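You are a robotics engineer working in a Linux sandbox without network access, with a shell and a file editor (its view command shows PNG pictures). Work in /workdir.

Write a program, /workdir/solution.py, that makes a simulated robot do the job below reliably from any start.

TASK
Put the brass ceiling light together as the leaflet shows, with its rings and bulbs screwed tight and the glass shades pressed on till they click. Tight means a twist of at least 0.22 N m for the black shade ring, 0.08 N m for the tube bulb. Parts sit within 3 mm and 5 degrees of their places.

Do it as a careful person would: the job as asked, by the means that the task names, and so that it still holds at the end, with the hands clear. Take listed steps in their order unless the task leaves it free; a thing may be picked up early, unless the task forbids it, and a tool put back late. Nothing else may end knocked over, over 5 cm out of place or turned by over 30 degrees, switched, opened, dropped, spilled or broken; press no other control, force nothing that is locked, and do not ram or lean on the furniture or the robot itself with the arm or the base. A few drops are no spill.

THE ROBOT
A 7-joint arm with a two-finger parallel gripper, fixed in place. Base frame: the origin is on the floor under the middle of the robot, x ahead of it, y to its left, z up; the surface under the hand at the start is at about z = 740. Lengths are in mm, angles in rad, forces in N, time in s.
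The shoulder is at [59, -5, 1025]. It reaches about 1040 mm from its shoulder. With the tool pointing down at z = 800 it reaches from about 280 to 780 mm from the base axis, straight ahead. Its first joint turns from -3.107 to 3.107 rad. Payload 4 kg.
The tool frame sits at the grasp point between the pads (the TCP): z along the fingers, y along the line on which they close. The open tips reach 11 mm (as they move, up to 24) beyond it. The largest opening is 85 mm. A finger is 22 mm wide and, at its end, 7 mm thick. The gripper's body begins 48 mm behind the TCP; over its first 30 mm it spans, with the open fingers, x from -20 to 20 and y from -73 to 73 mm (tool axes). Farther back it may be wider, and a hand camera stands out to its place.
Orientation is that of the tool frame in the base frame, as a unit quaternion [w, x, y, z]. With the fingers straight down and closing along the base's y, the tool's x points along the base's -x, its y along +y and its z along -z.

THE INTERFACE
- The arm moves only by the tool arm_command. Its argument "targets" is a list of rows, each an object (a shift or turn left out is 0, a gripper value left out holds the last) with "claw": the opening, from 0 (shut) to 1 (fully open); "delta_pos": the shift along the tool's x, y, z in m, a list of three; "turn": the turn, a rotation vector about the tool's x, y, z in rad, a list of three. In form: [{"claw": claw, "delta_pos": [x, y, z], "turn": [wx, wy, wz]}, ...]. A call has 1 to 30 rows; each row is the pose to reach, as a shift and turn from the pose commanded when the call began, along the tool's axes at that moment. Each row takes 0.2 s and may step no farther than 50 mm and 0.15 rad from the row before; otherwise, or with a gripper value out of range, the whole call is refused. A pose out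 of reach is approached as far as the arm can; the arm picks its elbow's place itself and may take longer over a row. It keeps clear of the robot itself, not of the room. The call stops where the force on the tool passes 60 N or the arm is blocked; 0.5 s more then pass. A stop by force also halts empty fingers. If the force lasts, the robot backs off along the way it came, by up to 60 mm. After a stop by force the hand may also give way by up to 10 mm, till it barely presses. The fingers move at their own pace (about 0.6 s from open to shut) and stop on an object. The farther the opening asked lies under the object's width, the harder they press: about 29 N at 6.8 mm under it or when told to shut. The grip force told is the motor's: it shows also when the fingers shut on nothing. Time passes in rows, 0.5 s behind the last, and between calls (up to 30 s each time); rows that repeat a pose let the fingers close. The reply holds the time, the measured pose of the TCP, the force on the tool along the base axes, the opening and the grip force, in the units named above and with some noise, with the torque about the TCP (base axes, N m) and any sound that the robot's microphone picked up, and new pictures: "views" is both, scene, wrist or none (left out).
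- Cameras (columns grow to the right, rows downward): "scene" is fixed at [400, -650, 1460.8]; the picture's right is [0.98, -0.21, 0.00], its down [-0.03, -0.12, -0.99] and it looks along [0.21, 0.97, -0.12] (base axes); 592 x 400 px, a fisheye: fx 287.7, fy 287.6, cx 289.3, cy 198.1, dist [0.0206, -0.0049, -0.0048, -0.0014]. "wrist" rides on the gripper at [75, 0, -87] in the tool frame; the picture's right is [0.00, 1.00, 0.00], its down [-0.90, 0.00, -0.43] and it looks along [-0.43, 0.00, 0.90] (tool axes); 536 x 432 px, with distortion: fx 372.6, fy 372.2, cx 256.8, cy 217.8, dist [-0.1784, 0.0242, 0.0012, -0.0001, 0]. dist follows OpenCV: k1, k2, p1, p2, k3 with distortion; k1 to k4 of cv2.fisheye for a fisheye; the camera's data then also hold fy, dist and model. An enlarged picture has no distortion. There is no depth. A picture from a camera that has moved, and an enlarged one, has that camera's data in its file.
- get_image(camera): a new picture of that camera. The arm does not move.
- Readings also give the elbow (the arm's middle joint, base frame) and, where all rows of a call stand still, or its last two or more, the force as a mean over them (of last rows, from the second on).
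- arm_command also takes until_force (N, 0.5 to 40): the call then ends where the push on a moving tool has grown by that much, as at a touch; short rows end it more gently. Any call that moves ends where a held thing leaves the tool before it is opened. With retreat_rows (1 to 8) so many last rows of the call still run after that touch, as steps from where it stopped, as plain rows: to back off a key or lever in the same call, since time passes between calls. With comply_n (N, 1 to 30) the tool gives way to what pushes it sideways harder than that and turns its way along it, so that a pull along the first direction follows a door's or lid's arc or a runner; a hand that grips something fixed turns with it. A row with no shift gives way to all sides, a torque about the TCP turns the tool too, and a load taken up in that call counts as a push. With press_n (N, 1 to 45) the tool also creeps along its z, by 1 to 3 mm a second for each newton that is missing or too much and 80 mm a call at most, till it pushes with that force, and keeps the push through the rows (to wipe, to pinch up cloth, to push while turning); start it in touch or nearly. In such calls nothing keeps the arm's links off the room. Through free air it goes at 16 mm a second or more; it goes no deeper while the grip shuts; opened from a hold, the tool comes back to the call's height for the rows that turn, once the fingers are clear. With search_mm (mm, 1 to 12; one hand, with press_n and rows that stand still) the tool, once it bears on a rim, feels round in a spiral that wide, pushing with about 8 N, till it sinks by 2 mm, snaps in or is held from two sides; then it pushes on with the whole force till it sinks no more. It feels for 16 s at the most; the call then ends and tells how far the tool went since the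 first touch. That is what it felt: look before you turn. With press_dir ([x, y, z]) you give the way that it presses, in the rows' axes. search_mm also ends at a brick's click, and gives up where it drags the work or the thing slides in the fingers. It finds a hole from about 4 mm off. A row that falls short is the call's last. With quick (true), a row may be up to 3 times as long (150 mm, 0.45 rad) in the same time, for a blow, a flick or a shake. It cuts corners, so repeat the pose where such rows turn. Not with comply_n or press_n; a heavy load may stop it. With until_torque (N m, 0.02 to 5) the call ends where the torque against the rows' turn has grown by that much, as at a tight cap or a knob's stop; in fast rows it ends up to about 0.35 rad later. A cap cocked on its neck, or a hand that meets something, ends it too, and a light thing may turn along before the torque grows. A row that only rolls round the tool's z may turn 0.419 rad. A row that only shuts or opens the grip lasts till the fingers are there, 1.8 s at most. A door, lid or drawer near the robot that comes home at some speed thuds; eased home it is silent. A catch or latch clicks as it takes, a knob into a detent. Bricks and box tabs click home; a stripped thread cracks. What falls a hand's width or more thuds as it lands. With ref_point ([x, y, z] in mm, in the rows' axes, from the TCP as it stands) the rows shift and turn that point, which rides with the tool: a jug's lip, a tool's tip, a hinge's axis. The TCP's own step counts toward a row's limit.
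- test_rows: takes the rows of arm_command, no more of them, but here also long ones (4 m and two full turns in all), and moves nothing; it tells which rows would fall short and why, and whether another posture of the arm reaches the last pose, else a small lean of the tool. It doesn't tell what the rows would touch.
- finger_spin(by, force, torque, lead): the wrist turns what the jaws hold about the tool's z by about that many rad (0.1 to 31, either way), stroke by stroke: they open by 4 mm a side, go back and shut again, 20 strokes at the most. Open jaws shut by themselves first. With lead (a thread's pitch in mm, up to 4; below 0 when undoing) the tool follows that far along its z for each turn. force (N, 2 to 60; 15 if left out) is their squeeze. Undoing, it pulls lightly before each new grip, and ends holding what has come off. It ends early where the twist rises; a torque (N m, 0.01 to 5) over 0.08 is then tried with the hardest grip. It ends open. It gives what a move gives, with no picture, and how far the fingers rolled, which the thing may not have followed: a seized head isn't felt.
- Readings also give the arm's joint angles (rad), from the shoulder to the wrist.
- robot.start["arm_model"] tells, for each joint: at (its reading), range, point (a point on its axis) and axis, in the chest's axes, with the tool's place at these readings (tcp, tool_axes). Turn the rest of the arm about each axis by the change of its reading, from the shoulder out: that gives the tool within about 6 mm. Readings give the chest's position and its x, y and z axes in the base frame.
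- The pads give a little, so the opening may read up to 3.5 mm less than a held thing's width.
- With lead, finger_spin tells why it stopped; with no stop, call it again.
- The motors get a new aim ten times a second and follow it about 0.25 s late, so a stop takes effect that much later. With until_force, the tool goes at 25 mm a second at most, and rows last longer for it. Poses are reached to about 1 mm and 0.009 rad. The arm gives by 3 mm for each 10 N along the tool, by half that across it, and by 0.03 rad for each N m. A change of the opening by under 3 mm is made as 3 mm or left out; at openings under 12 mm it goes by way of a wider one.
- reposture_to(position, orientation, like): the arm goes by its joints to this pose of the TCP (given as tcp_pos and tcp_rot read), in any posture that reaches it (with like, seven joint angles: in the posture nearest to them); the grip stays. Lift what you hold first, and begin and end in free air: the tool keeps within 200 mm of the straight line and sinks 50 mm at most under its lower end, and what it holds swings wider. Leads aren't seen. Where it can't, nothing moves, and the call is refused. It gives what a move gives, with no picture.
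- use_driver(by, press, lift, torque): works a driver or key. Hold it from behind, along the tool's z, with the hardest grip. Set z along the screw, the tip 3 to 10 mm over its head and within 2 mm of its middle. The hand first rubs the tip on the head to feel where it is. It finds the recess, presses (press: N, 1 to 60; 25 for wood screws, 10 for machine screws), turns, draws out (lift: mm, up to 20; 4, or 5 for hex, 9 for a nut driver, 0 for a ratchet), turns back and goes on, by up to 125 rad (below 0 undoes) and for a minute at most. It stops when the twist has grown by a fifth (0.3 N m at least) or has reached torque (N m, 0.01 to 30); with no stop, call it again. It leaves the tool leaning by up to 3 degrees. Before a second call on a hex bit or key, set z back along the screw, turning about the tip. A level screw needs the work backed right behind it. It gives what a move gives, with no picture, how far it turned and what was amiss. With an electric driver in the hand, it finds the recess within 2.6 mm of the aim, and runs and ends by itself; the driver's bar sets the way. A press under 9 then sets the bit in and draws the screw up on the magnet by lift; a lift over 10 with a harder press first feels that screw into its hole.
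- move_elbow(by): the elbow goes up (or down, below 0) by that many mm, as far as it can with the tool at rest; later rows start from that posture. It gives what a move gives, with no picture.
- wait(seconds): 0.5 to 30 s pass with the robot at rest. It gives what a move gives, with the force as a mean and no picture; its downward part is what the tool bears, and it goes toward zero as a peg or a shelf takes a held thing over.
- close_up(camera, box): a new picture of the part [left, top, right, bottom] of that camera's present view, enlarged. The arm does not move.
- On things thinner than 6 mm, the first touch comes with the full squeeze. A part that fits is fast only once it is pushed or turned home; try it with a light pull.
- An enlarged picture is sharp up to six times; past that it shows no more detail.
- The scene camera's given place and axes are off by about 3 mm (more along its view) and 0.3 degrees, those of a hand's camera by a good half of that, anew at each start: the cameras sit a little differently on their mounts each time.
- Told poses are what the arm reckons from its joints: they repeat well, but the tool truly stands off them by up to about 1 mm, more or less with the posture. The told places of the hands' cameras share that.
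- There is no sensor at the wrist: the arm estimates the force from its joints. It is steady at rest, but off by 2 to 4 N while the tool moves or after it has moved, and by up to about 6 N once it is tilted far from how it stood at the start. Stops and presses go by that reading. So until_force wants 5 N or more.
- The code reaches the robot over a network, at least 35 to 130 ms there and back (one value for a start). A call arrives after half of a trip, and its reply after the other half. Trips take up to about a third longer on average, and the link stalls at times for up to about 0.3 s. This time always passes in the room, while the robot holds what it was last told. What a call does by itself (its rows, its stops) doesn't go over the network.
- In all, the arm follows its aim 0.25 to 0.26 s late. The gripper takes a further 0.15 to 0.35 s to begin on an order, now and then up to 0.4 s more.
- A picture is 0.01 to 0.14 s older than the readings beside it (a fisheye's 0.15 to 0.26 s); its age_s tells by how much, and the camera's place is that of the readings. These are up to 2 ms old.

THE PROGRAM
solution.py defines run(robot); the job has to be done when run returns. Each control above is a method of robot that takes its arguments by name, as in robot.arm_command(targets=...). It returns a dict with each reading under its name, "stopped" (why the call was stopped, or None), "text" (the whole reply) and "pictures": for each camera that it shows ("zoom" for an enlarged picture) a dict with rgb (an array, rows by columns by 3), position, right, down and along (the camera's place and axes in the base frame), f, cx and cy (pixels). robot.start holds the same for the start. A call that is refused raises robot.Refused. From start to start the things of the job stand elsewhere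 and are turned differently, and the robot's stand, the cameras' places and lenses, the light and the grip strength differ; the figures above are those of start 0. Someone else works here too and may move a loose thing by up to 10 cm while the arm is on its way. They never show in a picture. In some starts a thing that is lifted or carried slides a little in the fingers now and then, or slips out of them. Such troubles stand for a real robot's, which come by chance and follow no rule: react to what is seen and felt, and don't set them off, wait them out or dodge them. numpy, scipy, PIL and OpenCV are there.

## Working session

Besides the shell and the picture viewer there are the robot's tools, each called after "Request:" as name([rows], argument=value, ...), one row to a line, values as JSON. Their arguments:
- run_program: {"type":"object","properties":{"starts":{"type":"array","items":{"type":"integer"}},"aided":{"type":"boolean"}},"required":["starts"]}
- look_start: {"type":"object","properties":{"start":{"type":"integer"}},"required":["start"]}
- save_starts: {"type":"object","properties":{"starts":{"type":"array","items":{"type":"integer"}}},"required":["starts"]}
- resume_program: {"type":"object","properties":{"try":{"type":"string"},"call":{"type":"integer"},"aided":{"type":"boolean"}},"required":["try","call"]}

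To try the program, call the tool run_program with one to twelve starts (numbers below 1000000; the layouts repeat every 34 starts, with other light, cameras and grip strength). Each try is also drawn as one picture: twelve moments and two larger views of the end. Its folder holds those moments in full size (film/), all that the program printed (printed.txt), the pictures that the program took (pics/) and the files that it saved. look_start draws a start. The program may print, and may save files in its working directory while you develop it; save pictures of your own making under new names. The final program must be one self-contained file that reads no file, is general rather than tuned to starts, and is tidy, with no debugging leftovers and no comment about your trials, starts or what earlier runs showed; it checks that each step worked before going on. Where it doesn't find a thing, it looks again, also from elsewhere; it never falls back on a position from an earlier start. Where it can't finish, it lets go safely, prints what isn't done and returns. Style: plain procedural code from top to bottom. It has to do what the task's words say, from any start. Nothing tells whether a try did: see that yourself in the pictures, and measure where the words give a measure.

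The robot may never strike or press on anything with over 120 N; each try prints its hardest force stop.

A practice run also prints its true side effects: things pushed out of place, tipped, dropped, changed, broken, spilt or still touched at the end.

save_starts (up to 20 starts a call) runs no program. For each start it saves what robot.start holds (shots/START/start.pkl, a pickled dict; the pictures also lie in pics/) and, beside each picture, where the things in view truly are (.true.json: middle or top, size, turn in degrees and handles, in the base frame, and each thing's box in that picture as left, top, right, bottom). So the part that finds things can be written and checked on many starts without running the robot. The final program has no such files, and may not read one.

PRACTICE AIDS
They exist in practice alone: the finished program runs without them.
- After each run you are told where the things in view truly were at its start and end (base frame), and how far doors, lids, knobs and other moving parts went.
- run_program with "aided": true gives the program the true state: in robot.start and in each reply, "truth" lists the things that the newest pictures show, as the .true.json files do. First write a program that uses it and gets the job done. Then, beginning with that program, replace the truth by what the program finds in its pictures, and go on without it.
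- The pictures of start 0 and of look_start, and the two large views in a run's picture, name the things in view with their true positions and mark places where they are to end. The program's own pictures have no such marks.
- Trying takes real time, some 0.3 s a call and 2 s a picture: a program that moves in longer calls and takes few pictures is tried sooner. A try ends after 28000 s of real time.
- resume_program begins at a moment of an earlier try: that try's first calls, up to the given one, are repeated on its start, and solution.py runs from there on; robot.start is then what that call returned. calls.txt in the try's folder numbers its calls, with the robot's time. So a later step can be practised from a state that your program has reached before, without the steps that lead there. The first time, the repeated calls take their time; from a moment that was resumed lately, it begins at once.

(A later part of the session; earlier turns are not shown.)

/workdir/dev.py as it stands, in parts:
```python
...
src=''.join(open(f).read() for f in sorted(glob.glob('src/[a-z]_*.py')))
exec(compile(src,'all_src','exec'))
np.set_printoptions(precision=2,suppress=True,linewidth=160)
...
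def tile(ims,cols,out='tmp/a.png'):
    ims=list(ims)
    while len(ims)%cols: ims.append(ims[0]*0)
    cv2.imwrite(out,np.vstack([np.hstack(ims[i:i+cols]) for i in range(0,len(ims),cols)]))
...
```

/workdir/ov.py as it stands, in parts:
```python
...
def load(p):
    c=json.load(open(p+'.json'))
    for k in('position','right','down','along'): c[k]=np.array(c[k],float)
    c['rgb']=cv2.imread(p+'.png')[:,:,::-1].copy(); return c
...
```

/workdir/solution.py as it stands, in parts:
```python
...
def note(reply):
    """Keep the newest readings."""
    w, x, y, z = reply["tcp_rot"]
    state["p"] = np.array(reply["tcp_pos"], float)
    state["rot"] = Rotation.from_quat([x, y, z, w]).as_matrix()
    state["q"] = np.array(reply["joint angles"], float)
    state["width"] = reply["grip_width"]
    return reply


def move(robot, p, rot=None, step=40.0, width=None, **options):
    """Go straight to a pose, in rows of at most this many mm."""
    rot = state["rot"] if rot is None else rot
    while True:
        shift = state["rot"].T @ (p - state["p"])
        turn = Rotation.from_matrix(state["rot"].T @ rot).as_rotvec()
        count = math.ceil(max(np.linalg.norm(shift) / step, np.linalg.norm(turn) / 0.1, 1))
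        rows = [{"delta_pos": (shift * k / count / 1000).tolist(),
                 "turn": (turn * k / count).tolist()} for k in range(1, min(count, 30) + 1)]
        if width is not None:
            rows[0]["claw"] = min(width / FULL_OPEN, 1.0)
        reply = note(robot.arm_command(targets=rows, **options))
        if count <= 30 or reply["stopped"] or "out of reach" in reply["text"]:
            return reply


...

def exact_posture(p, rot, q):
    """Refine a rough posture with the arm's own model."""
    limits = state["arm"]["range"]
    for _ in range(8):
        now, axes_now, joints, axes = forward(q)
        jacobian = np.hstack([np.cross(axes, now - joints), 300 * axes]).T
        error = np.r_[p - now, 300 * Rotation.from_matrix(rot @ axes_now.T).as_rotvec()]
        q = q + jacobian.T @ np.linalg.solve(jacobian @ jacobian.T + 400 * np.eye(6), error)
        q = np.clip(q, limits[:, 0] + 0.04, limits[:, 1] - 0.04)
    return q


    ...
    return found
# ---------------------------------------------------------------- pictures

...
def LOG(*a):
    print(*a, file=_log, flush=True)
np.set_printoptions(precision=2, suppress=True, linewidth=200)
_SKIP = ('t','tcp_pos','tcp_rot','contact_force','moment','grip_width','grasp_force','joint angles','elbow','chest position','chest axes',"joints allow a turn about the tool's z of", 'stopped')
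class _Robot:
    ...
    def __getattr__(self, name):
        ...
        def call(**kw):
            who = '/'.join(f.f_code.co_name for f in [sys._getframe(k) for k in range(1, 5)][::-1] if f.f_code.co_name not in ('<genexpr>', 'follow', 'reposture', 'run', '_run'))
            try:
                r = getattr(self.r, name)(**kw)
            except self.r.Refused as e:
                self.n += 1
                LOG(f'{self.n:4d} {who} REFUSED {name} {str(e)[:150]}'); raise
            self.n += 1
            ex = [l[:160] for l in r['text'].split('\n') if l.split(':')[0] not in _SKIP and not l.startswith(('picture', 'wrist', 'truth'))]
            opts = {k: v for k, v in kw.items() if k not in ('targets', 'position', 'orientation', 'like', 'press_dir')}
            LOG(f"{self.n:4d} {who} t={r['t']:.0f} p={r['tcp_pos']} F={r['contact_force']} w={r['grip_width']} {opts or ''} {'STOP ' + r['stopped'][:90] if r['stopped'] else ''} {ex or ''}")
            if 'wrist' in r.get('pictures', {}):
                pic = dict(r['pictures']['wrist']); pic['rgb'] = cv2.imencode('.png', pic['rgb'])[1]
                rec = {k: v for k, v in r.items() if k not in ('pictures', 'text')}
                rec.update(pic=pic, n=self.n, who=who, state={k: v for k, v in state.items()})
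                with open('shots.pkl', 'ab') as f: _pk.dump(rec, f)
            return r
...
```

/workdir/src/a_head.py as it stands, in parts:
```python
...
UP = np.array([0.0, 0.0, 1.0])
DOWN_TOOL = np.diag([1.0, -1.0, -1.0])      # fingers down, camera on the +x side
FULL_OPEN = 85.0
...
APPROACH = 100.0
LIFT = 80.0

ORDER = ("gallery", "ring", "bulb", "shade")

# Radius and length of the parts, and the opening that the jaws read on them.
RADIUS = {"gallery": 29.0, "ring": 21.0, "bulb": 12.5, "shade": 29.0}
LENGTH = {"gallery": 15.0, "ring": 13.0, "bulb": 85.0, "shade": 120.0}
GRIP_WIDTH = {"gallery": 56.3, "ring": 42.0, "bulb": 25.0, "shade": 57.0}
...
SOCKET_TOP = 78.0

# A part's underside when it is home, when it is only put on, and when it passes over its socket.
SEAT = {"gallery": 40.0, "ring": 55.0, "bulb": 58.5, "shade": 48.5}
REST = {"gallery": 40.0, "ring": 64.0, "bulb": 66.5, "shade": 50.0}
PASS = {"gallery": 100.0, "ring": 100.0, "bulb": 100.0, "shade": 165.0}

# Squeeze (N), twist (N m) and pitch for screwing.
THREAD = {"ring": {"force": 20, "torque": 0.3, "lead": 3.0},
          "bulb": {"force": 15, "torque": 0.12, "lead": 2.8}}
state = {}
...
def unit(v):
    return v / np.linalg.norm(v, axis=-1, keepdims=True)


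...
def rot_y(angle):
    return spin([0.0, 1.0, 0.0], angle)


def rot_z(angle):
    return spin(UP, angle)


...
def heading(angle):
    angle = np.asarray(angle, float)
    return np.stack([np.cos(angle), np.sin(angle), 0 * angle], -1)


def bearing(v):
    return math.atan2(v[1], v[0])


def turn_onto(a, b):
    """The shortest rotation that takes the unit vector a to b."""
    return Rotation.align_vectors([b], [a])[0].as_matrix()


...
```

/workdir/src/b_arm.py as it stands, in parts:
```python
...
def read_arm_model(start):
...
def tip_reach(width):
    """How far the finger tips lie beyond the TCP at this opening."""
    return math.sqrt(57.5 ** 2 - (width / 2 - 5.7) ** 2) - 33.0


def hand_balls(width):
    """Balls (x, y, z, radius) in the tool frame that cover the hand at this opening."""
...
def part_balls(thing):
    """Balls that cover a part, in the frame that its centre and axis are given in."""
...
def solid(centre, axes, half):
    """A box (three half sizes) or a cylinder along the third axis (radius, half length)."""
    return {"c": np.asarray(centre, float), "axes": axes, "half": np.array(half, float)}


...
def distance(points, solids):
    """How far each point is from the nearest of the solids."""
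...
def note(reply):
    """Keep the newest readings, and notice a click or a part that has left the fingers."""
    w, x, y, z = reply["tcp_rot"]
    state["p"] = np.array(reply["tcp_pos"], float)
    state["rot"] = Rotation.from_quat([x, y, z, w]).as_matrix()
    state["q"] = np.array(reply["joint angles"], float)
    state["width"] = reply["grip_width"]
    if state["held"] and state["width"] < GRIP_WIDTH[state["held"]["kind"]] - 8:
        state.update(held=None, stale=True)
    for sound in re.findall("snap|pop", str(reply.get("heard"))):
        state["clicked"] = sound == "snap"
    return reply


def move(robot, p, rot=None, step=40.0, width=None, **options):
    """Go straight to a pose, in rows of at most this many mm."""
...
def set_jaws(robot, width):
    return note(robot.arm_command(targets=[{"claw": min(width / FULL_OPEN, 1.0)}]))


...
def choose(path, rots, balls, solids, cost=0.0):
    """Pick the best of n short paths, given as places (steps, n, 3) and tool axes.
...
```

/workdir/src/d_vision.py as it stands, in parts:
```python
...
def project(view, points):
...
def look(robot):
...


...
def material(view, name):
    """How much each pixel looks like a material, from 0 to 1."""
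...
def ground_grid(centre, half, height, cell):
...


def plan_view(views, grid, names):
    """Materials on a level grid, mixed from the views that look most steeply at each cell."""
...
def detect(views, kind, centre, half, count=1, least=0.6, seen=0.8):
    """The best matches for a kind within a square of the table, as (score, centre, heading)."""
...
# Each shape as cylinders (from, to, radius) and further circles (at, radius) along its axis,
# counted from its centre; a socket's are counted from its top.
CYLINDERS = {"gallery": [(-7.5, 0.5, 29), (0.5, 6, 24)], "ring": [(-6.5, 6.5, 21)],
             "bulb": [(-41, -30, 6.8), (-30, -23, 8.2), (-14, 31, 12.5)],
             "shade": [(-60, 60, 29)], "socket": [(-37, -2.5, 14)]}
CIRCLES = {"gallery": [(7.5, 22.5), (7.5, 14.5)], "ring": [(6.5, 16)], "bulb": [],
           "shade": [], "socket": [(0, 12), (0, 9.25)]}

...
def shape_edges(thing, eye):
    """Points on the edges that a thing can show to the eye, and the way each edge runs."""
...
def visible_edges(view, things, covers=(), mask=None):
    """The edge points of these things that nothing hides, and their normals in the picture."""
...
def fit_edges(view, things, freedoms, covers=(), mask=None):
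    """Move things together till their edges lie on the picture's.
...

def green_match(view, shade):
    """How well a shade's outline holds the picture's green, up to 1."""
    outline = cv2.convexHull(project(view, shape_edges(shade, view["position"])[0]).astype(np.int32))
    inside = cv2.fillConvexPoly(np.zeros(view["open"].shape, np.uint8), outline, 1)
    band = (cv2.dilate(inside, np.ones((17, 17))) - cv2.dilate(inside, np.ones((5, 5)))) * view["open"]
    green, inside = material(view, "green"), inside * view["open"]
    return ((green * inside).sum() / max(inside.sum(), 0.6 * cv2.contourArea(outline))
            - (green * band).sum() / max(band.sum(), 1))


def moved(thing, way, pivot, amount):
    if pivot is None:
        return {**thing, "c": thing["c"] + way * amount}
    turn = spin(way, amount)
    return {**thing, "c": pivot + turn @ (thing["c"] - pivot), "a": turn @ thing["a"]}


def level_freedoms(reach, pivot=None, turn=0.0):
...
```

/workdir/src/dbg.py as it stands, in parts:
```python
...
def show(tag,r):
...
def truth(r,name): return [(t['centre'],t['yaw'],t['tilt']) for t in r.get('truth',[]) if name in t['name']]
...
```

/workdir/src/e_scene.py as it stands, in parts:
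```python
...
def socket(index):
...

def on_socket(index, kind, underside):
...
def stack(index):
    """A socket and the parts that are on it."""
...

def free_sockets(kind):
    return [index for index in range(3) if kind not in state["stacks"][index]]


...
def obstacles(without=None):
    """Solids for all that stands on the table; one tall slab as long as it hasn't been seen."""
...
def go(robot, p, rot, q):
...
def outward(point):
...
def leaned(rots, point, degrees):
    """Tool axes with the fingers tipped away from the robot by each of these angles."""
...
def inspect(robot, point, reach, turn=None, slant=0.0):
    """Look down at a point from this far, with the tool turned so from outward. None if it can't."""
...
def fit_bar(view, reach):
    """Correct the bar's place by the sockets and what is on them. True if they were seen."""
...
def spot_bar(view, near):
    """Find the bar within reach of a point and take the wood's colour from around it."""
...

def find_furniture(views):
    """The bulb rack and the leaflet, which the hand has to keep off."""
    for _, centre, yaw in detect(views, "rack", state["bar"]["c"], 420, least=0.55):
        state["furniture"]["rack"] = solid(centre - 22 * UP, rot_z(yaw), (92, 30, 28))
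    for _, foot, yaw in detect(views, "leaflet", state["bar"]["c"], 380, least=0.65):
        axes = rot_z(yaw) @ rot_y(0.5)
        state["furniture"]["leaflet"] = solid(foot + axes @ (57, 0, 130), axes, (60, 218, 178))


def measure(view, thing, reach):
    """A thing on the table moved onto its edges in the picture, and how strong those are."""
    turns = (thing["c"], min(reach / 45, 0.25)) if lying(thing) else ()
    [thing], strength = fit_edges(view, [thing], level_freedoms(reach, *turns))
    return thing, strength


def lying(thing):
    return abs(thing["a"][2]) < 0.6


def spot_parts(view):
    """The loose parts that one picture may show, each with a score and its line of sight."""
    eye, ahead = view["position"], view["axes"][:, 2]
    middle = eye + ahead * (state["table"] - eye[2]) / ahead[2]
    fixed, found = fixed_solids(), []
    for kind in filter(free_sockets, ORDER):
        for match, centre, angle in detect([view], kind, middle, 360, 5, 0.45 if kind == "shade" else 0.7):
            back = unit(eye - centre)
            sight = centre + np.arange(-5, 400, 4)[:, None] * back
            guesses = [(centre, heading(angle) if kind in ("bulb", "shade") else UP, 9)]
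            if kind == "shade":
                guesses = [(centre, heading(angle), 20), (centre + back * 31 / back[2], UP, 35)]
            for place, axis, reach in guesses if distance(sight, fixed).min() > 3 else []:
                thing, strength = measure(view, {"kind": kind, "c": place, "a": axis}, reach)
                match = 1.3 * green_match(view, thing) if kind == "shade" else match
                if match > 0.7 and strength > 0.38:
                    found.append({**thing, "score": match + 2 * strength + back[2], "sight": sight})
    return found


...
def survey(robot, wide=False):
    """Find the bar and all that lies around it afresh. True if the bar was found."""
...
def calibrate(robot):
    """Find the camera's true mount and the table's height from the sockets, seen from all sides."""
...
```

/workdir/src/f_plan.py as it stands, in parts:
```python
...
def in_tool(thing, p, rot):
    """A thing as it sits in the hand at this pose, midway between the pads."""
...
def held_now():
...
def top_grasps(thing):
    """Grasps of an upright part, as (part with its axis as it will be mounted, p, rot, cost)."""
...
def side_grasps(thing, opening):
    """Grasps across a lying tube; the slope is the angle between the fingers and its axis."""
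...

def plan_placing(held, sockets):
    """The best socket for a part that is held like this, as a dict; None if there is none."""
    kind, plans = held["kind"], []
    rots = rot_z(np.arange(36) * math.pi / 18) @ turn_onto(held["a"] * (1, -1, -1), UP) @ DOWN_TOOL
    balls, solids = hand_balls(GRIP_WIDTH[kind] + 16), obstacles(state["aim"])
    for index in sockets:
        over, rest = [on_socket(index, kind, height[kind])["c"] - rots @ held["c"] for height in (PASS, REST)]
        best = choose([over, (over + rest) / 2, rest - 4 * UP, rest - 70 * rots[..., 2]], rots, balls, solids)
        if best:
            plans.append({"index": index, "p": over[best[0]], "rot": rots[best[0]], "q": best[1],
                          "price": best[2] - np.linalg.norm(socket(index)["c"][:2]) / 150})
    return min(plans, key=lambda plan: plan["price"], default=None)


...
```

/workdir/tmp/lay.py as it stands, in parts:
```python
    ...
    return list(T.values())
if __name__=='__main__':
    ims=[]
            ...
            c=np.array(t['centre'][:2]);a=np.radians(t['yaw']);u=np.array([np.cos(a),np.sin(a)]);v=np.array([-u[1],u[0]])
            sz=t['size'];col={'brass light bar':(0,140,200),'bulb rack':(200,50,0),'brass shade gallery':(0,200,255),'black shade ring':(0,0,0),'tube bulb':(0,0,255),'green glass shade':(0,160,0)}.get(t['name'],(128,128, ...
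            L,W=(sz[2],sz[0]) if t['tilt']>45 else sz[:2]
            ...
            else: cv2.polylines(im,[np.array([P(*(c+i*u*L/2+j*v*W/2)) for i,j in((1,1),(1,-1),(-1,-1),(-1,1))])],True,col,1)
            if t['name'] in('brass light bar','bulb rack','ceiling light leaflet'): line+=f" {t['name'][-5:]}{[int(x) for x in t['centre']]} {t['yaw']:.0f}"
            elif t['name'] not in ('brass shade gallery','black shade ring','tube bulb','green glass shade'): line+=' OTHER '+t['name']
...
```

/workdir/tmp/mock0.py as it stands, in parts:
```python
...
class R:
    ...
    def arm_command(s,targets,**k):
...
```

```bash
cd /workdir && python3 - <<'E'
s=open('src/b_arm.py').read()
s=s.replace('''    if state["held"] and state["width"] < GRIP_WIDTH[state["held"]["kind"]] - 8:
''','''    if state["held"] and (state["width"] < GRIP_WIDTH[state["held"]["kind"]] - 8
                          or "left the tool" in (reply["stopped"] or "")):
''')
s=s.replace('''    for sound in re.findall("snap|pop", str(reply.get("heard"))):
''','''    for sound in re.findall("snap|click|pop", "".join(re.findall("heard:.*", reply["text"]))):
''').replace('''state["clicked"] = sound == "snap"''','''state["clicked"] = sound != "pop"''')
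open('src/b_arm.py','w').write(s)

s=open('src/d_vision.py').read()
old=s[s.index('def green_match('):s.index('def moved(thing,')]
s=s.replace(old,'''def colour_match(view, thing):
    """How much more of a part's material lies inside its outline than just outside, up to 1."""
    outline = cv2.convexHull(project(view, shape_edges(thing, view["position"])[0]).astype(np.int32))
    inside = cv2.fillConvexPoly(np.zeros(view["open"].shape, np.uint8), outline, 1)
    band = (cv2.dilate(inside, np.ones((17, 17))) - cv2.dilate(inside, np.ones((5, 5)))) * view["open"]
    share, inside = material(view, MATERIAL[thing["kind"]]), inside * view["open"]
    return ((share * inside).sum() / max(inside.sum(), 0.6 * cv2.contourArea(outline), 1)
            - (share * band).sum() / max(band.sum(), 1))


''')
s=s.replace('''"shade": [(-60, 60, 29)], "socket": [(-37, -2.5, 14)]}''','''"shade": [(-60, 60, 29)], "socket": [(-37, -2.5, 14)], "hole": []}''')
s=s.replace('''"socket": [(0, 12), (0, 9.25)]}''','''"socket": [(0, 12), (0, 9.25)], "hole": [(0, 9.25)]}''')
s=s.replace("counted from its centre; a socket's are counted from its top.","counted from its centre; those of a socket and of a hole in the rack are counted from the top.")
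open('src/d_vision.py','w').write(s)

s=open('src/a_head.py').read()
s=s.replace('''# Radius and length''','''MATERIAL = {"gallery": "brass", "ring": "black", "bulb": "amber", "shade": "green"}

# Radius and length''').replace('''"shade")

MATERIAL''','''"shade")
MATERIAL''')
s=s.replace('''# A part's underside when it is home, when it is only put on, and when it passes over its socket.
''','''# A part's underside when it is home, when it is only put on, when it has surely found its way
# in, and when it passes over its socket.
''').replace('''PASS = {''','''ENTERED = {"gallery": 68.0, "ring": 71.0, "bulb": 72.5, "shade": 53.0}
PASS = {''')
s=s.replace('''LIFT = 80.0
''','''LIFT = 80.0
DETOUR = 5.0                                # the price of laying a part down to grip it anew
''')
open('src/a_head.py','w').write(s)

s=open('src/e_scene.py').read()
s=s.replace("green_match","colour_match")
old=s[s.index('def find_furniture('):s.index('def measure(')]
s=s.replace(old,'''def fit_rack(view, reach):
    """Correct the rack's place by its three holes, if they show."""
    rack = state["furniture"].get("rack")
    if rack:
        holes = [{"kind": "hole", "c": rack["c"] + rack["axes"] @ (60 * k, 0, 27), "a": UP} for k in (-1, 0, 1)]
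        if len(visible_edges(view, holes)[0]) > 40:
            holes, strength = fit_edges(view, holes, level_freedoms(reach, rack["c"], reach / 70))
            if strength > 0.6:
                rack.update(c=holes[1]["c"] - 27 * UP, axes=rot_z(bearing(holes[2]["c"] - holes[0]["c"])))


def find_furniture(views):
    """The bulb rack and the leaflet, which the hand has to keep off."""
    for _, centre, yaw in detect(views, "rack", state["bar"]["c"], 420, least=0.55):
        state["furniture"]["rack"] = solid(centre - 22 * UP, rot_z(yaw), (90, 28, 27))
        fit_rack(min(views, key=lambda view: np.linalg.norm(project(view, centre) - (260, 160))), 6)
    for _, foot, yaw in detect(views, "leaflet", state["bar"]["c"], 380, least=0.65):
        axes = rot_z(yaw) @ rot_y(0.5)
        state["furniture"]["leaflet"] = solid(foot + axes @ (57, 0, 130), axes, (60, 218, 178))


''')
s=s.replace('''def lying(thing):
    return abs(thing["a"][2]) < 0.6


''','')
s=s.replace('''def free_sockets(kind):''','''def lying(thing):
    return abs(thing["a"][2]) < 0.6


def free_sockets(kind):''')
s=s.replace('''def spot_parts(view):''','''def remeasure(view, thing):
    """Correct a loose part's place from a near picture. False if it isn't there."""
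    seen, strength = measure(view, thing, 8)
    if strength < 0.36 or colour_match(view, seen) < 0.25:
        return False
    thing.update(seen)
    return True


def spot_parts(view):''')
open('src/e_scene.py','w').write(s)

s=open('src/f_plan.py').read()
old=s[s.index('def plan_placing('):]
s=s.replace(old,'''def holding_level(down):
    """Tool axes, for a full circle of headings, that point this way in the hand straight down."""
    return rot_z(np.arange(36) * math.pi / 18) @ turn_onto(DOWN_TOOL @ down, -UP) @ DOWN_TOOL


def plan_placing(held, solids):
    """The best free socket for a part that is held like this; None if there is none.

    The middle socket is preferred, as its neighbours would later be in the way.
    """
    kind, rots, plans = held["kind"], holding_level(-held["a"]), []
    for index in free_sockets(kind):
        over, rest = [on_socket(index, kind, height[kind])["c"] - rots @ held["c"] for height in (PASS, REST)]
        path = [over, (over + rest) / 2, rest - 4 * UP, rest - 60 * rots[..., 2]]
        best = choose(path, rots, hand_balls(GRIP_WIDTH[kind] + 18), solids)
        if best:
            plans.append({"index": index, "p": over[best[0]], "rot": rots[best[0]], "q": best[1],
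                          "price": best[2] - (index == 1)})
    return min(plans, key=lambda plan: plan["price"], default=None)


def plan_grasp(thing, detour):
    """The best free grasp of a part, or None. It is "direct" if the part can be put on from it."""
    width, solids, plans, placings = 2 * RADIUS[thing["kind"]], obstacles(thing), [], {}
    for spare, shift, extra in ((20, 0, 0), (12, 0, 0.6), (12, 4.5, 2), (12, -4.5, 2), (5, 0, 3),
                                (12, 7.5, 5), (12, -7.5, 5)):
        if plans and min(plan["price"] for plan in plans) < extra + 3:
            break
        parts, places, rots, costs = zip(*(side_grasps(thing, width + spare) if lying(thing)
                                           else top_grasps(thing)))
        onward = []
        for part, p, rot in zip(parts, places, rots):
            held = in_tool(part, p, rot)
            key = tuple(np.round(held["a"], 2))
            if key not in placings:
                placings[key] = detour and plan_placing(held, solids)
            onward.append(min(placings[key]["price"], detour) if placings[key] else detour)
        rots = np.array(rots)
        places = places + shift * rots[..., 1]
        path = [places - back * rots[..., 2] for back in (APPROACH, 60, 40, 25, 12, 0)]
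        costs = extra + np.add(costs, onward) - 0.15 * (rots * state["rot"]).sum((1, 2))
        best = choose([*path, places + LIFT * UP], rots, hand_balls(width + spare), solids, costs)
        if best:
            k = best[0]
            plans.append({"thing": thing, "part": parts[k], "p": places[k], "rot": rots[k], "q": best[1],
                          "opening": width + spare, "price": best[2], "direct": onward[k] < detour})
    return min(plans, key=lambda plan: plan["price"], default=None)


def free_spots():
    """Points on the bare table top, the roomiest first, with the room around each."""
    grid = ground_grid(state["bar"]["c"], 420, 0, 10)
    maps, _ = plan_view(state["overview"], grid, ["wood"])
    wood = cv2.morphologyEx((maps["wood"] > 0.5).astype(np.uint8), cv2.MORPH_CLOSE, np.ones((8, 8)))
    room = np.minimum(10 * ndimage.distance_transform_edt(np.pad(wood, 1))[1:-1, 1:-1],
                      distance(grid + 8 * UP, obstacles()))
    radius = np.linalg.norm((grid - state["arm"]["shoulder"])[..., :2], axis=-1)
    worth = np.minimum(room, 90) - np.maximum(np.abs(radius - 500) - 120, 0) / 2
    order = np.argsort(-worth[::2, ::2], axis=None)[:25]
    return grid[::2, ::2].reshape(-1, 3)[order], worth[::2, ::2].reshape(-1)[order]
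''')
open('src/f_plan.py','w').write(s)
E
cat > src/g_handle.py <<'E'


# ---------------------------------------------------------------- handling the parts

def withdraw(robot, back=60.0):
    move(robot, state["p"] - back * state["rot"][:, 2])


def let_go(robot):
    kind, state["held"] = state["held"]["kind"], None
    set_jaws(robot, GRIP_WIDTH[kind] + 18)
    withdraw(robot)


def go_before(robot, plan):
    """Go to where a grasp's approach begins, with the fingers opened for it."""
    set_jaws(robot, plan["opening"])
    return go(robot, plan["p"] - APPROACH * plan["rot"][:, 2], plan["rot"], plan["q"])


def pick(robot, plan, detour):
    """Take a part off the table after a near look at it. Returns the plan it used, or None."""
    thing = plan["thing"]
    if not go_before(robot, plan):
        return None
    view = look(robot)
    if not remeasure(view, thing):
        return None
    fit_rack(view, 4)
    for other in state["loose"]:
        if 0 < np.linalg.norm(other["c"] - thing["c"]) < 130:
            remeasure(view, other)
    plan = plan_grasp(thing, detour)
    if not plan or not go_before(robot, plan):
        return None
    before = state["p"]
    if move(robot, plan["p"], plan["rot"], step=5, until_force=8)["stopped"]:
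        if np.linalg.norm(state["p"] - plan["p"]) > 4:
            move(robot, before)
            return None
        move(robot, state["p"] + 1.5 * UP)
    set_jaws(robot, 0)
    if abs(state["width"] - GRIP_WIDTH[thing["kind"]]) > 3.5:
        set_jaws(robot, plan["opening"])
        move(robot, before)
        return None
    state["held"] = in_tool(plan["part"], state["p"], state["rot"])
    state["loose"] = [other for other in state["loose"] if other is not thing]
    move(robot, state["p"] + LIFT * UP, step=16)
    return plan if state["held"] else None


def measure_held(robot):
    """Look at the part in the fingers, and correct its place there if it has shifted."""
    view = look(robot)
    if not state["held"]:
        return
    believed, rot = held_now(), state["rot"]
    freedoms = [(rot[:, 0], None, 12), (rot[:, 2], None, 12), (rot[:, 1], believed["c"], 0.25)]
    [seen], strength = fit_edges(view, [believed], freedoms)
    ends = [thing["c"] - thing["a"] * LENGTH[thing["kind"]] / 2 for thing in (believed, seen)]
    LOG('held fit', round(float(strength), 2), in_tool(seen, state["p"], rot), state["held"])
    if strength > 0.4 and np.linalg.norm(ends[1] - ends[0]) > 3:
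        state["held"] = in_tool(seen, state["p"], rot)


def lay_down(robot):
    """Put the held part on a bare spot, turned so that it is easy to take up again."""
    measure_held(robot)
    held = state["held"]
    if not held:
        return
    upright = held["kind"] in ("gallery", "ring") or (held["kind"] == "shade" and held["a"][2] < -0.9)
    down = -held["a"] if upright else np.cross(held["a"], (0, 1, 0)) * np.sign(held["a"][0])
    height = LENGTH[held["kind"]] / 2 if upright else RADIUS[held["kind"]]
    spots, worth = free_spots()
    rots = np.tile(holding_level(down), (len(spots), 1, 1))
    centres = np.repeat(spots, 36, 0) + height * UP
    places = centres - rots @ held["c"]
    balls = np.vstack([hand_balls(GRIP_WIDTH[held["kind"]] + 18), part_balls(held)])
    cost = 2 * (rots @ held["a"] * unit(centres * (1, 1, 0))).sum(-1) - np.repeat(worth, 36) / 10
    best = choose([places + LIFT * UP, places + 30 * UP, places], rots, balls, obstacles(), cost)
    if best and go(robot, places[best[0]] + LIFT * UP, rots[best[0]], best[1]) and state["held"]:
        move(robot, places[best[0]] - 6 * UP, step=4, until_force=7)
        if state["held"]:
            axis = UP if upright else heading(bearing(held_now()["a"]))
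            state["loose"].append({"kind": held["kind"], "c": centres[best[0]], "a": axis, "score": 3.0})
            let_go(robot)


def take_part(robot, kind):
    """Work towards holding a part of this kind: take it, or clear the way for it."""
    parts = sorted([thing for thing in state["loose"] if thing["kind"] == kind],
                   key=lambda thing: -thing["score"])[:len(free_sockets(kind))]
    detour = DETOUR
    plans = list(filter(None, [plan_grasp(thing, detour) for thing in parts]))
    if parts and not plans:
        detour = 0.0
        near = [thing for thing in state["loose"] if thing["kind"] != kind
                and distance(part_balls(thing)[:, :3], list(map(part_solid, parts))).min() < 55]
        plans = list(filter(None, [plan_grasp(thing, detour) for thing in near]))
    plan = plans and pick(robot, min(plans, key=lambda plan: plan["price"]), detour)
    if not plan:
        state["stale"] = True
    elif not plan["direct"]:
        lay_down(robot)


def put_on(robot):
    """Lower the held part onto a free socket and let go. Returns the socket's index, or None."""
    kind = state["held"]["kind"]
    plan = plan_placing(state["held"], obstacles())
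    if not plan or not go(robot, plan["p"], plan["rot"], plan["q"]) or not state["held"]:
        return None
    measure_held(robot)
    if not state["held"]:
        return None
    index, held = plan["index"], state["held"]
    rot = turn_onto(plan["rot"] @ held["a"], UP) @ plan["rot"]
    rest = on_socket(index, kind, REST[kind])["c"] - rot @ held["c"]
    over = rest + (PASS[kind] - REST[kind]) * UP
    across = rot[:, 1]
    along = np.cross(across, UP)
    move(robot, over, rot)
    state["clicked"] = False
    for a, b in PROBES:
        offset = a * along + b * across
        move(robot, np.r_[(rest + offset)[:2], state["p"][2]], rot)
        touched = move(robot, rest + offset - 7 * UP, rot, step=3, until_force=7)["stopped"]
        if not state["held"] or not touched:
            break
        underside = REST[kind] + state["p"][2] - rest[2]
        LOG('underside', kind, round(underside, 1), (a, b))
        if underside < ENTERED[kind]:
            state["stacks"][index][kind] = REST[kind]
            let_go(robot)
            return index
        move(robot, state["p"] + 4 * UP, rot)
    move(robot, np.r_[state["p"][:2], over[2]], rot)
    return None


def reach_around(robot, index, kind, height, turn):
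    """Bring the open fingers down around a part on its socket, till the TCP is at this height.

    Returns the way back as a place and a turn, or None if they didn't get there.
    """
    target = socket(index)["c"] + (height - SOCKET_TOP) * UP
    turns = np.arange(12) * math.pi / 6
    level = rot_z(outward(target) + turns) @ DOWN_TOOL
    high, low = leaned(level, target, [0, 5, 7, 9]), leaned(level, target, [0, 0, 1.5, 3])
    tops = target - 65 * high[..., 2]
    opening = min(2 * RADIUS[kind] + 24, FULL_OPEN)
    cost = np.add.outer([0, 0.5, 1.5, 3], np.abs(np.sin(turns - turn))).ravel()
    best = choose([tops, 0 * tops + target], [high, low], hand_balls(opening), obstacles(), cost)
    if not best:
        return None
    top, tilt = tops[best[0]], high[best[0]] @ low[best[0]].T
    set_jaws(robot, opening)
    if not go(robot, top, high[best[0]], best[1]):
        return None
    move(robot, target, low[best[0]], step=5, until_force=8)
    if state["p"][2] > target[2] + 5:
        move(robot, top, high[best[0]])
        return None
    return top, tilt


def screw(robot, index, kind, attempt):
    """Turn a ring or a bulb till it is tight. True if the twist rose to what was asked."""
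    underside = state["stacks"][index][kind]
    height = underside + (tip_reach(GRIP_WIDTH[kind]) + 1.5 if kind == "ring" else 60)
    way_back = reach_around(robot, index, kind, height, attempt * math.pi / 2)
    if not way_back:
        return False
    for _ in range(4):
        stopped = note(robot.finger_spin(by=31, **THREAD[kind]))["stopped"]
        if stopped:
            break
    set_jaws(robot, 2 * RADIUS[kind] + 24)
    move(robot, way_back[0], way_back[1] @ state["rot"], step=15)
    state["stacks"][index][kind] = SEAT[kind]
    return "torque asked for" in (stopped or "")


def press(robot, index, kind, attempt):
    """Grip a part from above and push it home: a shade till it clicks. True if that was done."""
    underside = state["stacks"][index][kind]
    height = underside + (LENGTH[kind] - 22 if kind == "shade" else tip_reach(GRIP_WIDTH[kind]) + 1.5)
    way_back = reach_around(robot, index, kind, height, attempt * math.pi / 2)
    if not way_back:
        return False
    set_jaws(robot, 0)
    gripped = abs(state["width"] - GRIP_WIDTH[kind]) < 3.5
    for force in (15, 25, 35, 45, 45) if kind == "shade" else (10, 10):
        if gripped and not (kind == "shade" and state["clicked"]):
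            note(robot.arm_command(targets=[{}] * 8, press_n=force))
    move(robot, state["p"] + UP, step=1)
    set_jaws(robot, FULL_OPEN)
    move(robot, way_back[0], way_back[1] @ state["rot"], step=15)
    state["stacks"][index][kind] = SEAT[kind]
    return gripped and (state["clicked"] or kind != "shade")


def measure_seat(robot, index, kind):
    """How high a part's underside is on its socket, from a slanting look; None if it isn't there."""
    believed = state["stacks"][index].pop(kind)
    for slant in (0.6, 0.4, 0.75):
        state["stacks"][index][kind] = believed
        view = inspect(robot, on_socket(index, kind, believed)["c"], 230 + LENGTH[kind], slant=slant)
        del state["stacks"][index][kind]
        if view and (fit_bar(view, 4) or spot_bar(view, state["bar"]["c"])):
            part = on_socket(index, kind, believed + 4)
            [seen], strength = fit_edges(view, [part], [(UP, None, 16)], stack(index))
            LOG('seat', kind, round(believed + 4 + seen["c"][2] - part["c"][2], 1), round(float(strength), 2))
            if strength > 0.36:
                state["stacks"][index][kind] = believed + 4 + seen["c"][2] - part["c"][2]
                return state["stacks"][index][kind]
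    return None


def fasten(robot, index, kind):
    """Drive a part that was put on home, and check it. False if it stays on but loose."""
    fast = kind == "gallery" or (kind == "shade" and state["clicked"])
    for attempt in range(4):
        if attempt or not fast:
            fast = (screw if kind in THREAD else press)(robot, index, kind, attempt)
        underside = measure_seat(robot, index, kind)
        if underside is None:
            state["stale"] = True
            return True
        if fast and abs(underside - SEAT[kind]) < 3:
            state["stacks"][index][kind] = SEAT[kind]
            return True
    return False
E
cat > src/z_main.py <<'E'


# ---------------------------------------------------------------- the job

def mount_three(robot, kind):
    """Mount all three parts of a kind. Returns what went wrong, or None."""
    setbacks = 0
    for _ in range(24):
        if not free_sockets(kind):
            return None
        if state["stale"]:
            setbacks += 1
            if setbacks > 7 or not survey(robot, wide=setbacks % 3 == 0):
                break
        if not state["held"]:
            take_part(robot, kind)
        if state["held"] and state["held"]["kind"] == kind:
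            index = put_on(robot)
            if index is None:
                state["stale"] = True
            elif not fasten(robot, index, kind):
                return f"a {kind} is on its socket but not fast"
        if state["held"] and setbacks % 2:
            lay_down(robot)
    return f"no further {kind} could be found, taken or put on" if free_sockets(kind) else None


def assemble(robot):
    """Do the leaflet's steps in their order. Returns what went wrong, or None."""
    move(robot, state["p"] + max(state["table"] + 360 - state["p"][2], 0) * UP)
    if not survey(robot):
        return "the light bar was not found"
    calibrate(robot)
    for kind in ORDER:
        trouble = mount_three(robot, kind)
        if trouble:
            return trouble
    return None


def run(robot):
    state.clear()
    state.update(table=740.0, camera=np.zeros(6), wood=None, bar=None, furniture={}, overview=[],
                 loose=[], stacks=[{}, {}, {}], held=None, stale=False, clicked=False)
    note(robot.start)
    read_arm_model(robot.start)
    try:
        trouble = assemble(robot)
    except robot.Refused as refusal:
        trouble = f"the robot refused a move ({refusal})"
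    if state["held"]:
        lay_down(robot)
    if trouble:
        missing = [f"{len(free_sockets(kind))} x {kind}" for kind in ORDER if free_sockets(kind)]
        print(f"Not done: {trouble}. Still to mount: {', '.join(missing) or 'nothing'}.")
    else:
        print("The ceiling light is put together.")
E
python3 - <<'E'
s=open('/workdir/src/a_head.py').read()
s=s.replace('''# Squeeze''','''# Where to try when a part lands on its socket's rim: along and across the fingers.
PROBES = [(0, 0), (2.5, 0), (-2.5, 0), (0, 2.5), (0, -2.5), (5, 0), (-5, 0), (3, 3), (-3, 3), (3, -3), (-3, -3)]

# Squeeze''')
open('/workdir/src/a_head.py','w').write(s)
s=open('/workdir/dev.py').read().replace("exec(compile(src","LOG=lambda *a:None\nexec(compile(src"); open('/workdir/dev.py','w').write(s)
E
./build.sh; wc -l solution.py
```

```text
1311 solution.py
```

```bash
cd /workdir && cat > tmp/mock.py <<'E'
import pickle,sys,runpy,os,math,time,numpy as np,cv2
from scipy.spatial.transform import Rotation
os.chdir('/workdir'); sys.path.insert(0,'tmp')
from lay import things as truth
NAMES={'brass shade gallery':'gallery','black shade ring':'ring','tube bulb':'bulb','green glass shade':'shade','brass light bar':'bar','bulb rack':'rack','ceiling light leaflet':'leaflet'}
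class Refused(Exception): pass
class Mock:
    Refused=Refused
    def __init__(s,n,G,faults=0):
        s.G=G; s.rng=np.random.default_rng(n); s.faults=faults
        s.start=pickle.load(open(f'/workdir/shots/{n}/start.pkl','rb')); s.pic0=s.start['pictures']['wrist']
        w,x,y,z=s.start['tcp_rot']; s.R=Rotation.from_quat([x,y,z,w]).as_matrix(); s.p=np.array(s.start['tcp_pos']); s.q=np.array(s.start['joint angles']); s.w=85.; s.t=0
        s.cam=s.R.T@(s.pic0['position']-s.p); s.ax=s.R.T@np.stack([s.pic0[k] for k in('right','down','along')],1)
        s.parts=[]; s.held=None; s.rack=s.leaf=None; H=G['heading']; UP=G['UP']
        os.chdir('/workdir')
        for t in truth(n):
            k=NAMES.get(t['name']); c=np.array(t['centre'],float); y=math.radians(t['yaw'])
            if k=='bar': s.bar=(np.r_[c[:2],740],y)
            elif k=='rack': s.rack=(np.r_[c[:2],740],y+math.pi/2)
            elif k=='leaflet': s.leaf=(np.r_[c[:2],740],y+math.pi/2)
            elif k: 
                ly=t['tilt']>45; c[2]=740+(G['RADIUS'][k] if ly else G['LENGTH'][k]/2)
                s.parts.append({'kind':k,'c':c,'a':H(y+(math.pi/2 if k=='shade' else 0)) if ly else UP})
        if s.leaf is None: a=round(G['bearing'](s.bar[0])/.785)*.785*(n%34 in(4,7,28,31)); s.leaf=(s.bar[0]+330*H(a),a)
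        s.sock=[s.bar[0]+k*115*H(s.bar[1])+78*UP for k in(-1,0,1)]
    def render(s):
        G=s.G; H=G['heading']; UP=G['UP']; v={k:s.pic0[k] for k in('f','fy','cx','cy','dist')}; v['position']=s.p+s.R@s.cam; v['axes']=s.R@s.ax
        im=np.zeros((432,536,3),np.uint8); im[:]=(165,138,100); items=[]
        def poly(P,col,al=1):
            P=np.array(P); P=np.concatenate([np.linspace(a,b,8) for a,b in zip(P,np.roll(P,1,0))]) if len(P)<9 else P
            if ((P-v['position'])@v['axes'][:,2]).min()<10: return
            h=cv2.convexHull((G['project'](v,P)*16).astype(np.int32))
            if al==1: cv2.fillConvexPoly(im,h,col,cv2.LINE_AA,4)
            else: o=im.copy(); cv2.fillConvexPoly(o,h,col,cv2.LINE_AA,4); im[:]=o*al+im*(1-al)
        def circ(c,a,r): return c+r*H(np.arange(0,6.28,.2))@G['turn_onto'](UP,a).T
        def cyl(c,a,lo,hi,r,col,top=None,al=1):
            poly(np.r_[circ(c+lo*a,a,r),circ(c+hi*a,a,r)],col,al)
            if top: poly(circ(c+(hi if (v['position']-c)@a>0 else lo)*a,a,r),top,al)
        def box(c,y,l,w,h,col):
            P=[c+i*l*H(y)+j*w*H(y+1.5708) for i,j in((1,1),(1,-1),(-1,-1),(-1,1))]
            poly(np.concatenate([np.linspace(a,b,9) for a,b in zip(P,np.roll(P,1,0))]+[np.array(P)+h*UP]),tuple(int(x*.8) for x in col)); poly(np.array(P)+h*UP,col)
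        c,y=s.leaf; f=c-96*H(y)
        for k in range(6):
          for j in range(7): poly([f+(k+a)*(144*H(y)+265*UP)/6+(j+b-3.5)*60*H(y+1.5708) for a,b in((0,0),(1.02,0),(1.02,1.02),(0,1.02))],(150,143,128))
        box(*s.bar,165,40,26,(170,130,40))
        if s.rack:
            box(*s.rack,90,28,27,(50,70,130))
            for k in(-1,0,1): poly(circ(s.rack[0]+60*k*H(s.rack[1])+27*UP,UP,9.25),(10,10,10))
        L=[{'kind':'socket','c':c,'a':UP} for c in s.sock]+s.parts
        for t in sorted(L,key=lambda t:{'gallery':0,'socket':1,'ring':2,'bulb':3,'shade':4}[t['kind']]+10*(t is s.held)):
            c,a,k=t['c'],t['a'],t['kind']
            if k=='socket': cyl(c,a,-23 if any(p.get('on') is not None and np.allclose(s.sock[p['on']],c) for p in s.parts) else -37,-2.5,14,(40,38,36)); poly(circ(c,a,12),(65,62,58)); poly(circ(c,a,9.25),(10,10,10))
            if k=='gallery': cyl(c,a,-7.5,.5,29,(130,95,25),(180,138,42)); cyl(c,a,.5,6,24,(120,90,25),(150,112,30)); poly(circ(c+7.5*a,a,22.5),(185,142,45)); poly(circ(c+7.5*a,a,14.5),(90,72,52))
            if k=='ring':
                cyl(c,a,-6.5,6.5,21,(35,33,30),(55,52,48)); poly(circ(c+6.5*a,a,16),(110,92,66) if 'on' not in t else (25,24,22))
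                if 'on' in t and c[2]<806: poly(circ(s.sock[t['on']],a,12),(65,62,58)); poly(circ(s.sock[t['on']],a,9.25),(10,10,10))
            if k=='bulb':
                if 'on' not in t: cyl(c,a,-41,-30,6.8,(120,115,110)); cyl(c,a,-30,-23,8.2,(120,115,110))
                poly(np.concatenate([circ(c+z*a,a,r) for z,r in((-23,8),(-14,12.5),(31,12.5),(36,11),(40,7.5),(42.5,2))]),(152,120,75))
            if k=='shade': cyl(c,a,-60,60,29,(70,120,85),(90,140,100),.75)
        im=np.clip(im+s.rng.normal(0,1.5,im.shape),0,255).astype(np.uint8)
        return {**s.pic0,'rgb':im,'position':v['position'],'right':v['axes'][:,0],'down':v['axes'][:,1],'along':v['axes'][:,2]}
    def reply(s,stopped=None,text='',views=None):
        x,y,z,w=Rotation.from_matrix(s.R).as_quat(); s.t+=2
        return {'t':s.t,'tcp_pos':np.round(s.p,1).tolist(),'tcp_rot':[w,x,y,z],'joint angles':s.q.tolist(),'grip_width':round(s.w,1),'contact_force':0,'stopped':stopped,'text':text,'pictures':{'wrist':s.render()} if views else {}}
    def carry(s):
        if s.held: s.held['c']=s.p+s.R@s.hc; s.held['a']=s.R@s.ha
    def floor(s):
        G=s.G; t=s.held; k=t['kind']
        if abs(t['a'][2])<.9: return 740+G['RADIUS'][k],None
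        for i,c in enumerate(s.sock):
            d=np.linalg.norm((t['c']-t['a']*G['LENGTH'][k]/2-c)[:2])
            if d<20: return (740+G['REST'][k]+G['LENGTH'][k]/2,i) if d<2.2 else (740+(78 if k!='shade' else 55)+G['LENGTH'][k]/2,None)
        return 740+G['LENGTH'][k]/2,None
    def drop(s):
        G=s.G;t=s.held; s.held=None; s.w=3.; k=t['kind']; ly=k in('bulb','shade')
        for _ in range(99):
            c=np.r_[t['c'][:2]+s.rng.normal(0,50,2),740+(G['RADIUS'][k] if ly else G['LENGTH'][k]/2)]
            if G['distance'](c,G['obstacles']())>60: break
        t['c']=c; t['a']=G['heading'](s.rng.uniform(0,6.3)) if ly else G['UP']; print('  * dropped',k,c.round())
    def reposture_to(s,position,orientation,like):
        w,x,y,z=orientation; s.R=Rotation.from_quat([x,y,z,w]).as_matrix(); s.p=np.array(position); s.q=np.array(like); s.carry()
        if s.held and s.rng.random()<.04*s.faults: s.drop(); return s.reply('the held thing left the tool')
        if s.held and s.rng.random()<.06*s.faults: s.hc=s.hc+s.rng.normal(0,3,3)*(1,0,1); s.carry(); print('  * slid',s.held['kind'])
        return s.reply()
    def arm_command(s,targets,views=None,until_force=None,press_n=None):
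        G=s.G; p0,R0=s.p,s.R; assert 1<=len(targets)<=30; text=''; stop=None
        for row in targets:
            s.p=p0+R0@np.array(row.get('delta_pos',[0,0,0]))*1000; s.R=R0@Rotation.from_rotvec(row.get('turn',[0,0,0])).as_matrix(); s.carry()
            if 'claw' in row: s.claw(row['claw']*85)
            if s.held and until_force and s.held['c'][2]<s.floor()[0]:
                s.p=s.p+(s.floor()[0]-s.held['c'][2])*G['UP']; s.carry(); stop='push'; break
        if press_n and press_n>20 and s.held and s.held['kind']=='shade': s.held['fast']=True; s.p=s.p-1.5*G['UP']*(s.held['c'][2]>849.5); s.carry(); text='heard: snap'
        s.q=G['exact_posture'](s.p,s.R,s.q)
        if np.linalg.norm(G['forward'](s.q)[0]-s.p)>2.5: print('  ! unreachable',s.p.round(),np.linalg.norm(G['forward'](s.q)[0]-s.p).round(1))
        return s.reply(stop,text,views)
    def between(s):
        G=s.G; return min(s.parts,key=lambda t:G['distance'](s.p+s.R[:,2]*(G['tip_reach'](2*G['RADIUS'][t['kind']])-3),[G['part_solid'](t)])-.1*G['RADIUS'][t['kind']])
    def claw(s,w):
        G=s.G
        if s.held and w>s.w:
            if s.held['kind']=='shade': s.held['a']=s.held['a']*np.sign(s.held['a'][2]+1e-9)
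            z,i=s.floor(); t=s.held; s.held=None
            if not t.get('fast'): t['c'][2]=z
            if i is not None: t['on']=i; t['c'][:2]=s.sock[i][:2]; t['a']=G['UP']
        if w<1:
            t=s.between()
            if G['distance'](s.p+s.R[:,2]*(G['tip_reach'](2*G['RADIUS'][t['kind']])-3),[G['part_solid'](t)])<2:
                s.held=t; s.hc=s.R.T@(t['c']-s.p)*(1,0,1); s.ha=s.R.T@t['a']; w=G['GRIP_WIDTH'][t['kind']]; s.carry()
        s.w=w
    def finger_spin(s,**k):
        G=s.G; t=s.between(); t['fast']=True; t['c'][2]=740+G['SEAT'][t['kind']]+G['LENGTH'][t['kind']]/2; s.p=s.p-7*G['UP']; return s.reply('the twist at the wrist rose to the torque asked for')
if __name__=='__main__':
  faults=int(sys.argv[1])
  for n in map(int,sys.argv[2:]):
    os.makedirs(f'/workdir/tmp/m{n}',exist_ok=True); os.chdir(f'/workdir/tmp/m{n}')
    if os.path.exists('shots.pkl'): os.remove('shots.pkl')
    G={}; exec(compile(open('/workdir/solution.py').read(),'solution.py','exec'),G)
    m=Mock(n,G,faults); os.chdir(f'/workdir/tmp/m{n}'); t0=time.time(); G['run'](m)
    print(n,'on',sum('on' in t for t in m.parts),'fast',sum('fast' in t for t in m.parts),'calls',m.t//2,'surveys',open('log.txt').read().count('find_bar/inspect/look')//2,round(time.time()-t0),'s',flush=True)
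E
timeout 550 python3 tmp/mock.py 0 19; tail -5 tmp/m19/log.txt | cut -c1-200
```

```text
The ceiling light is put together.
19 on 12 fast 9 calls 726 surveys 7 222 s
 724 mount_three/fasten/press/move t=1448 p=[494.9, 90.8, 954.0] F=0 w=85.0   ['']
 725 go/travel t=1450 p=[407.6, 88.5, 1085.5] F=0 w=85.0   ['']
 726 fasten/measure_seat/inspect/look t=1452 p=[407.6, 88.5, 1085.5] F=0 w=85.0 {'views': 'wrist'}  ['']
seat shade 47.4 0.75
cpu 250.10371967999998
```

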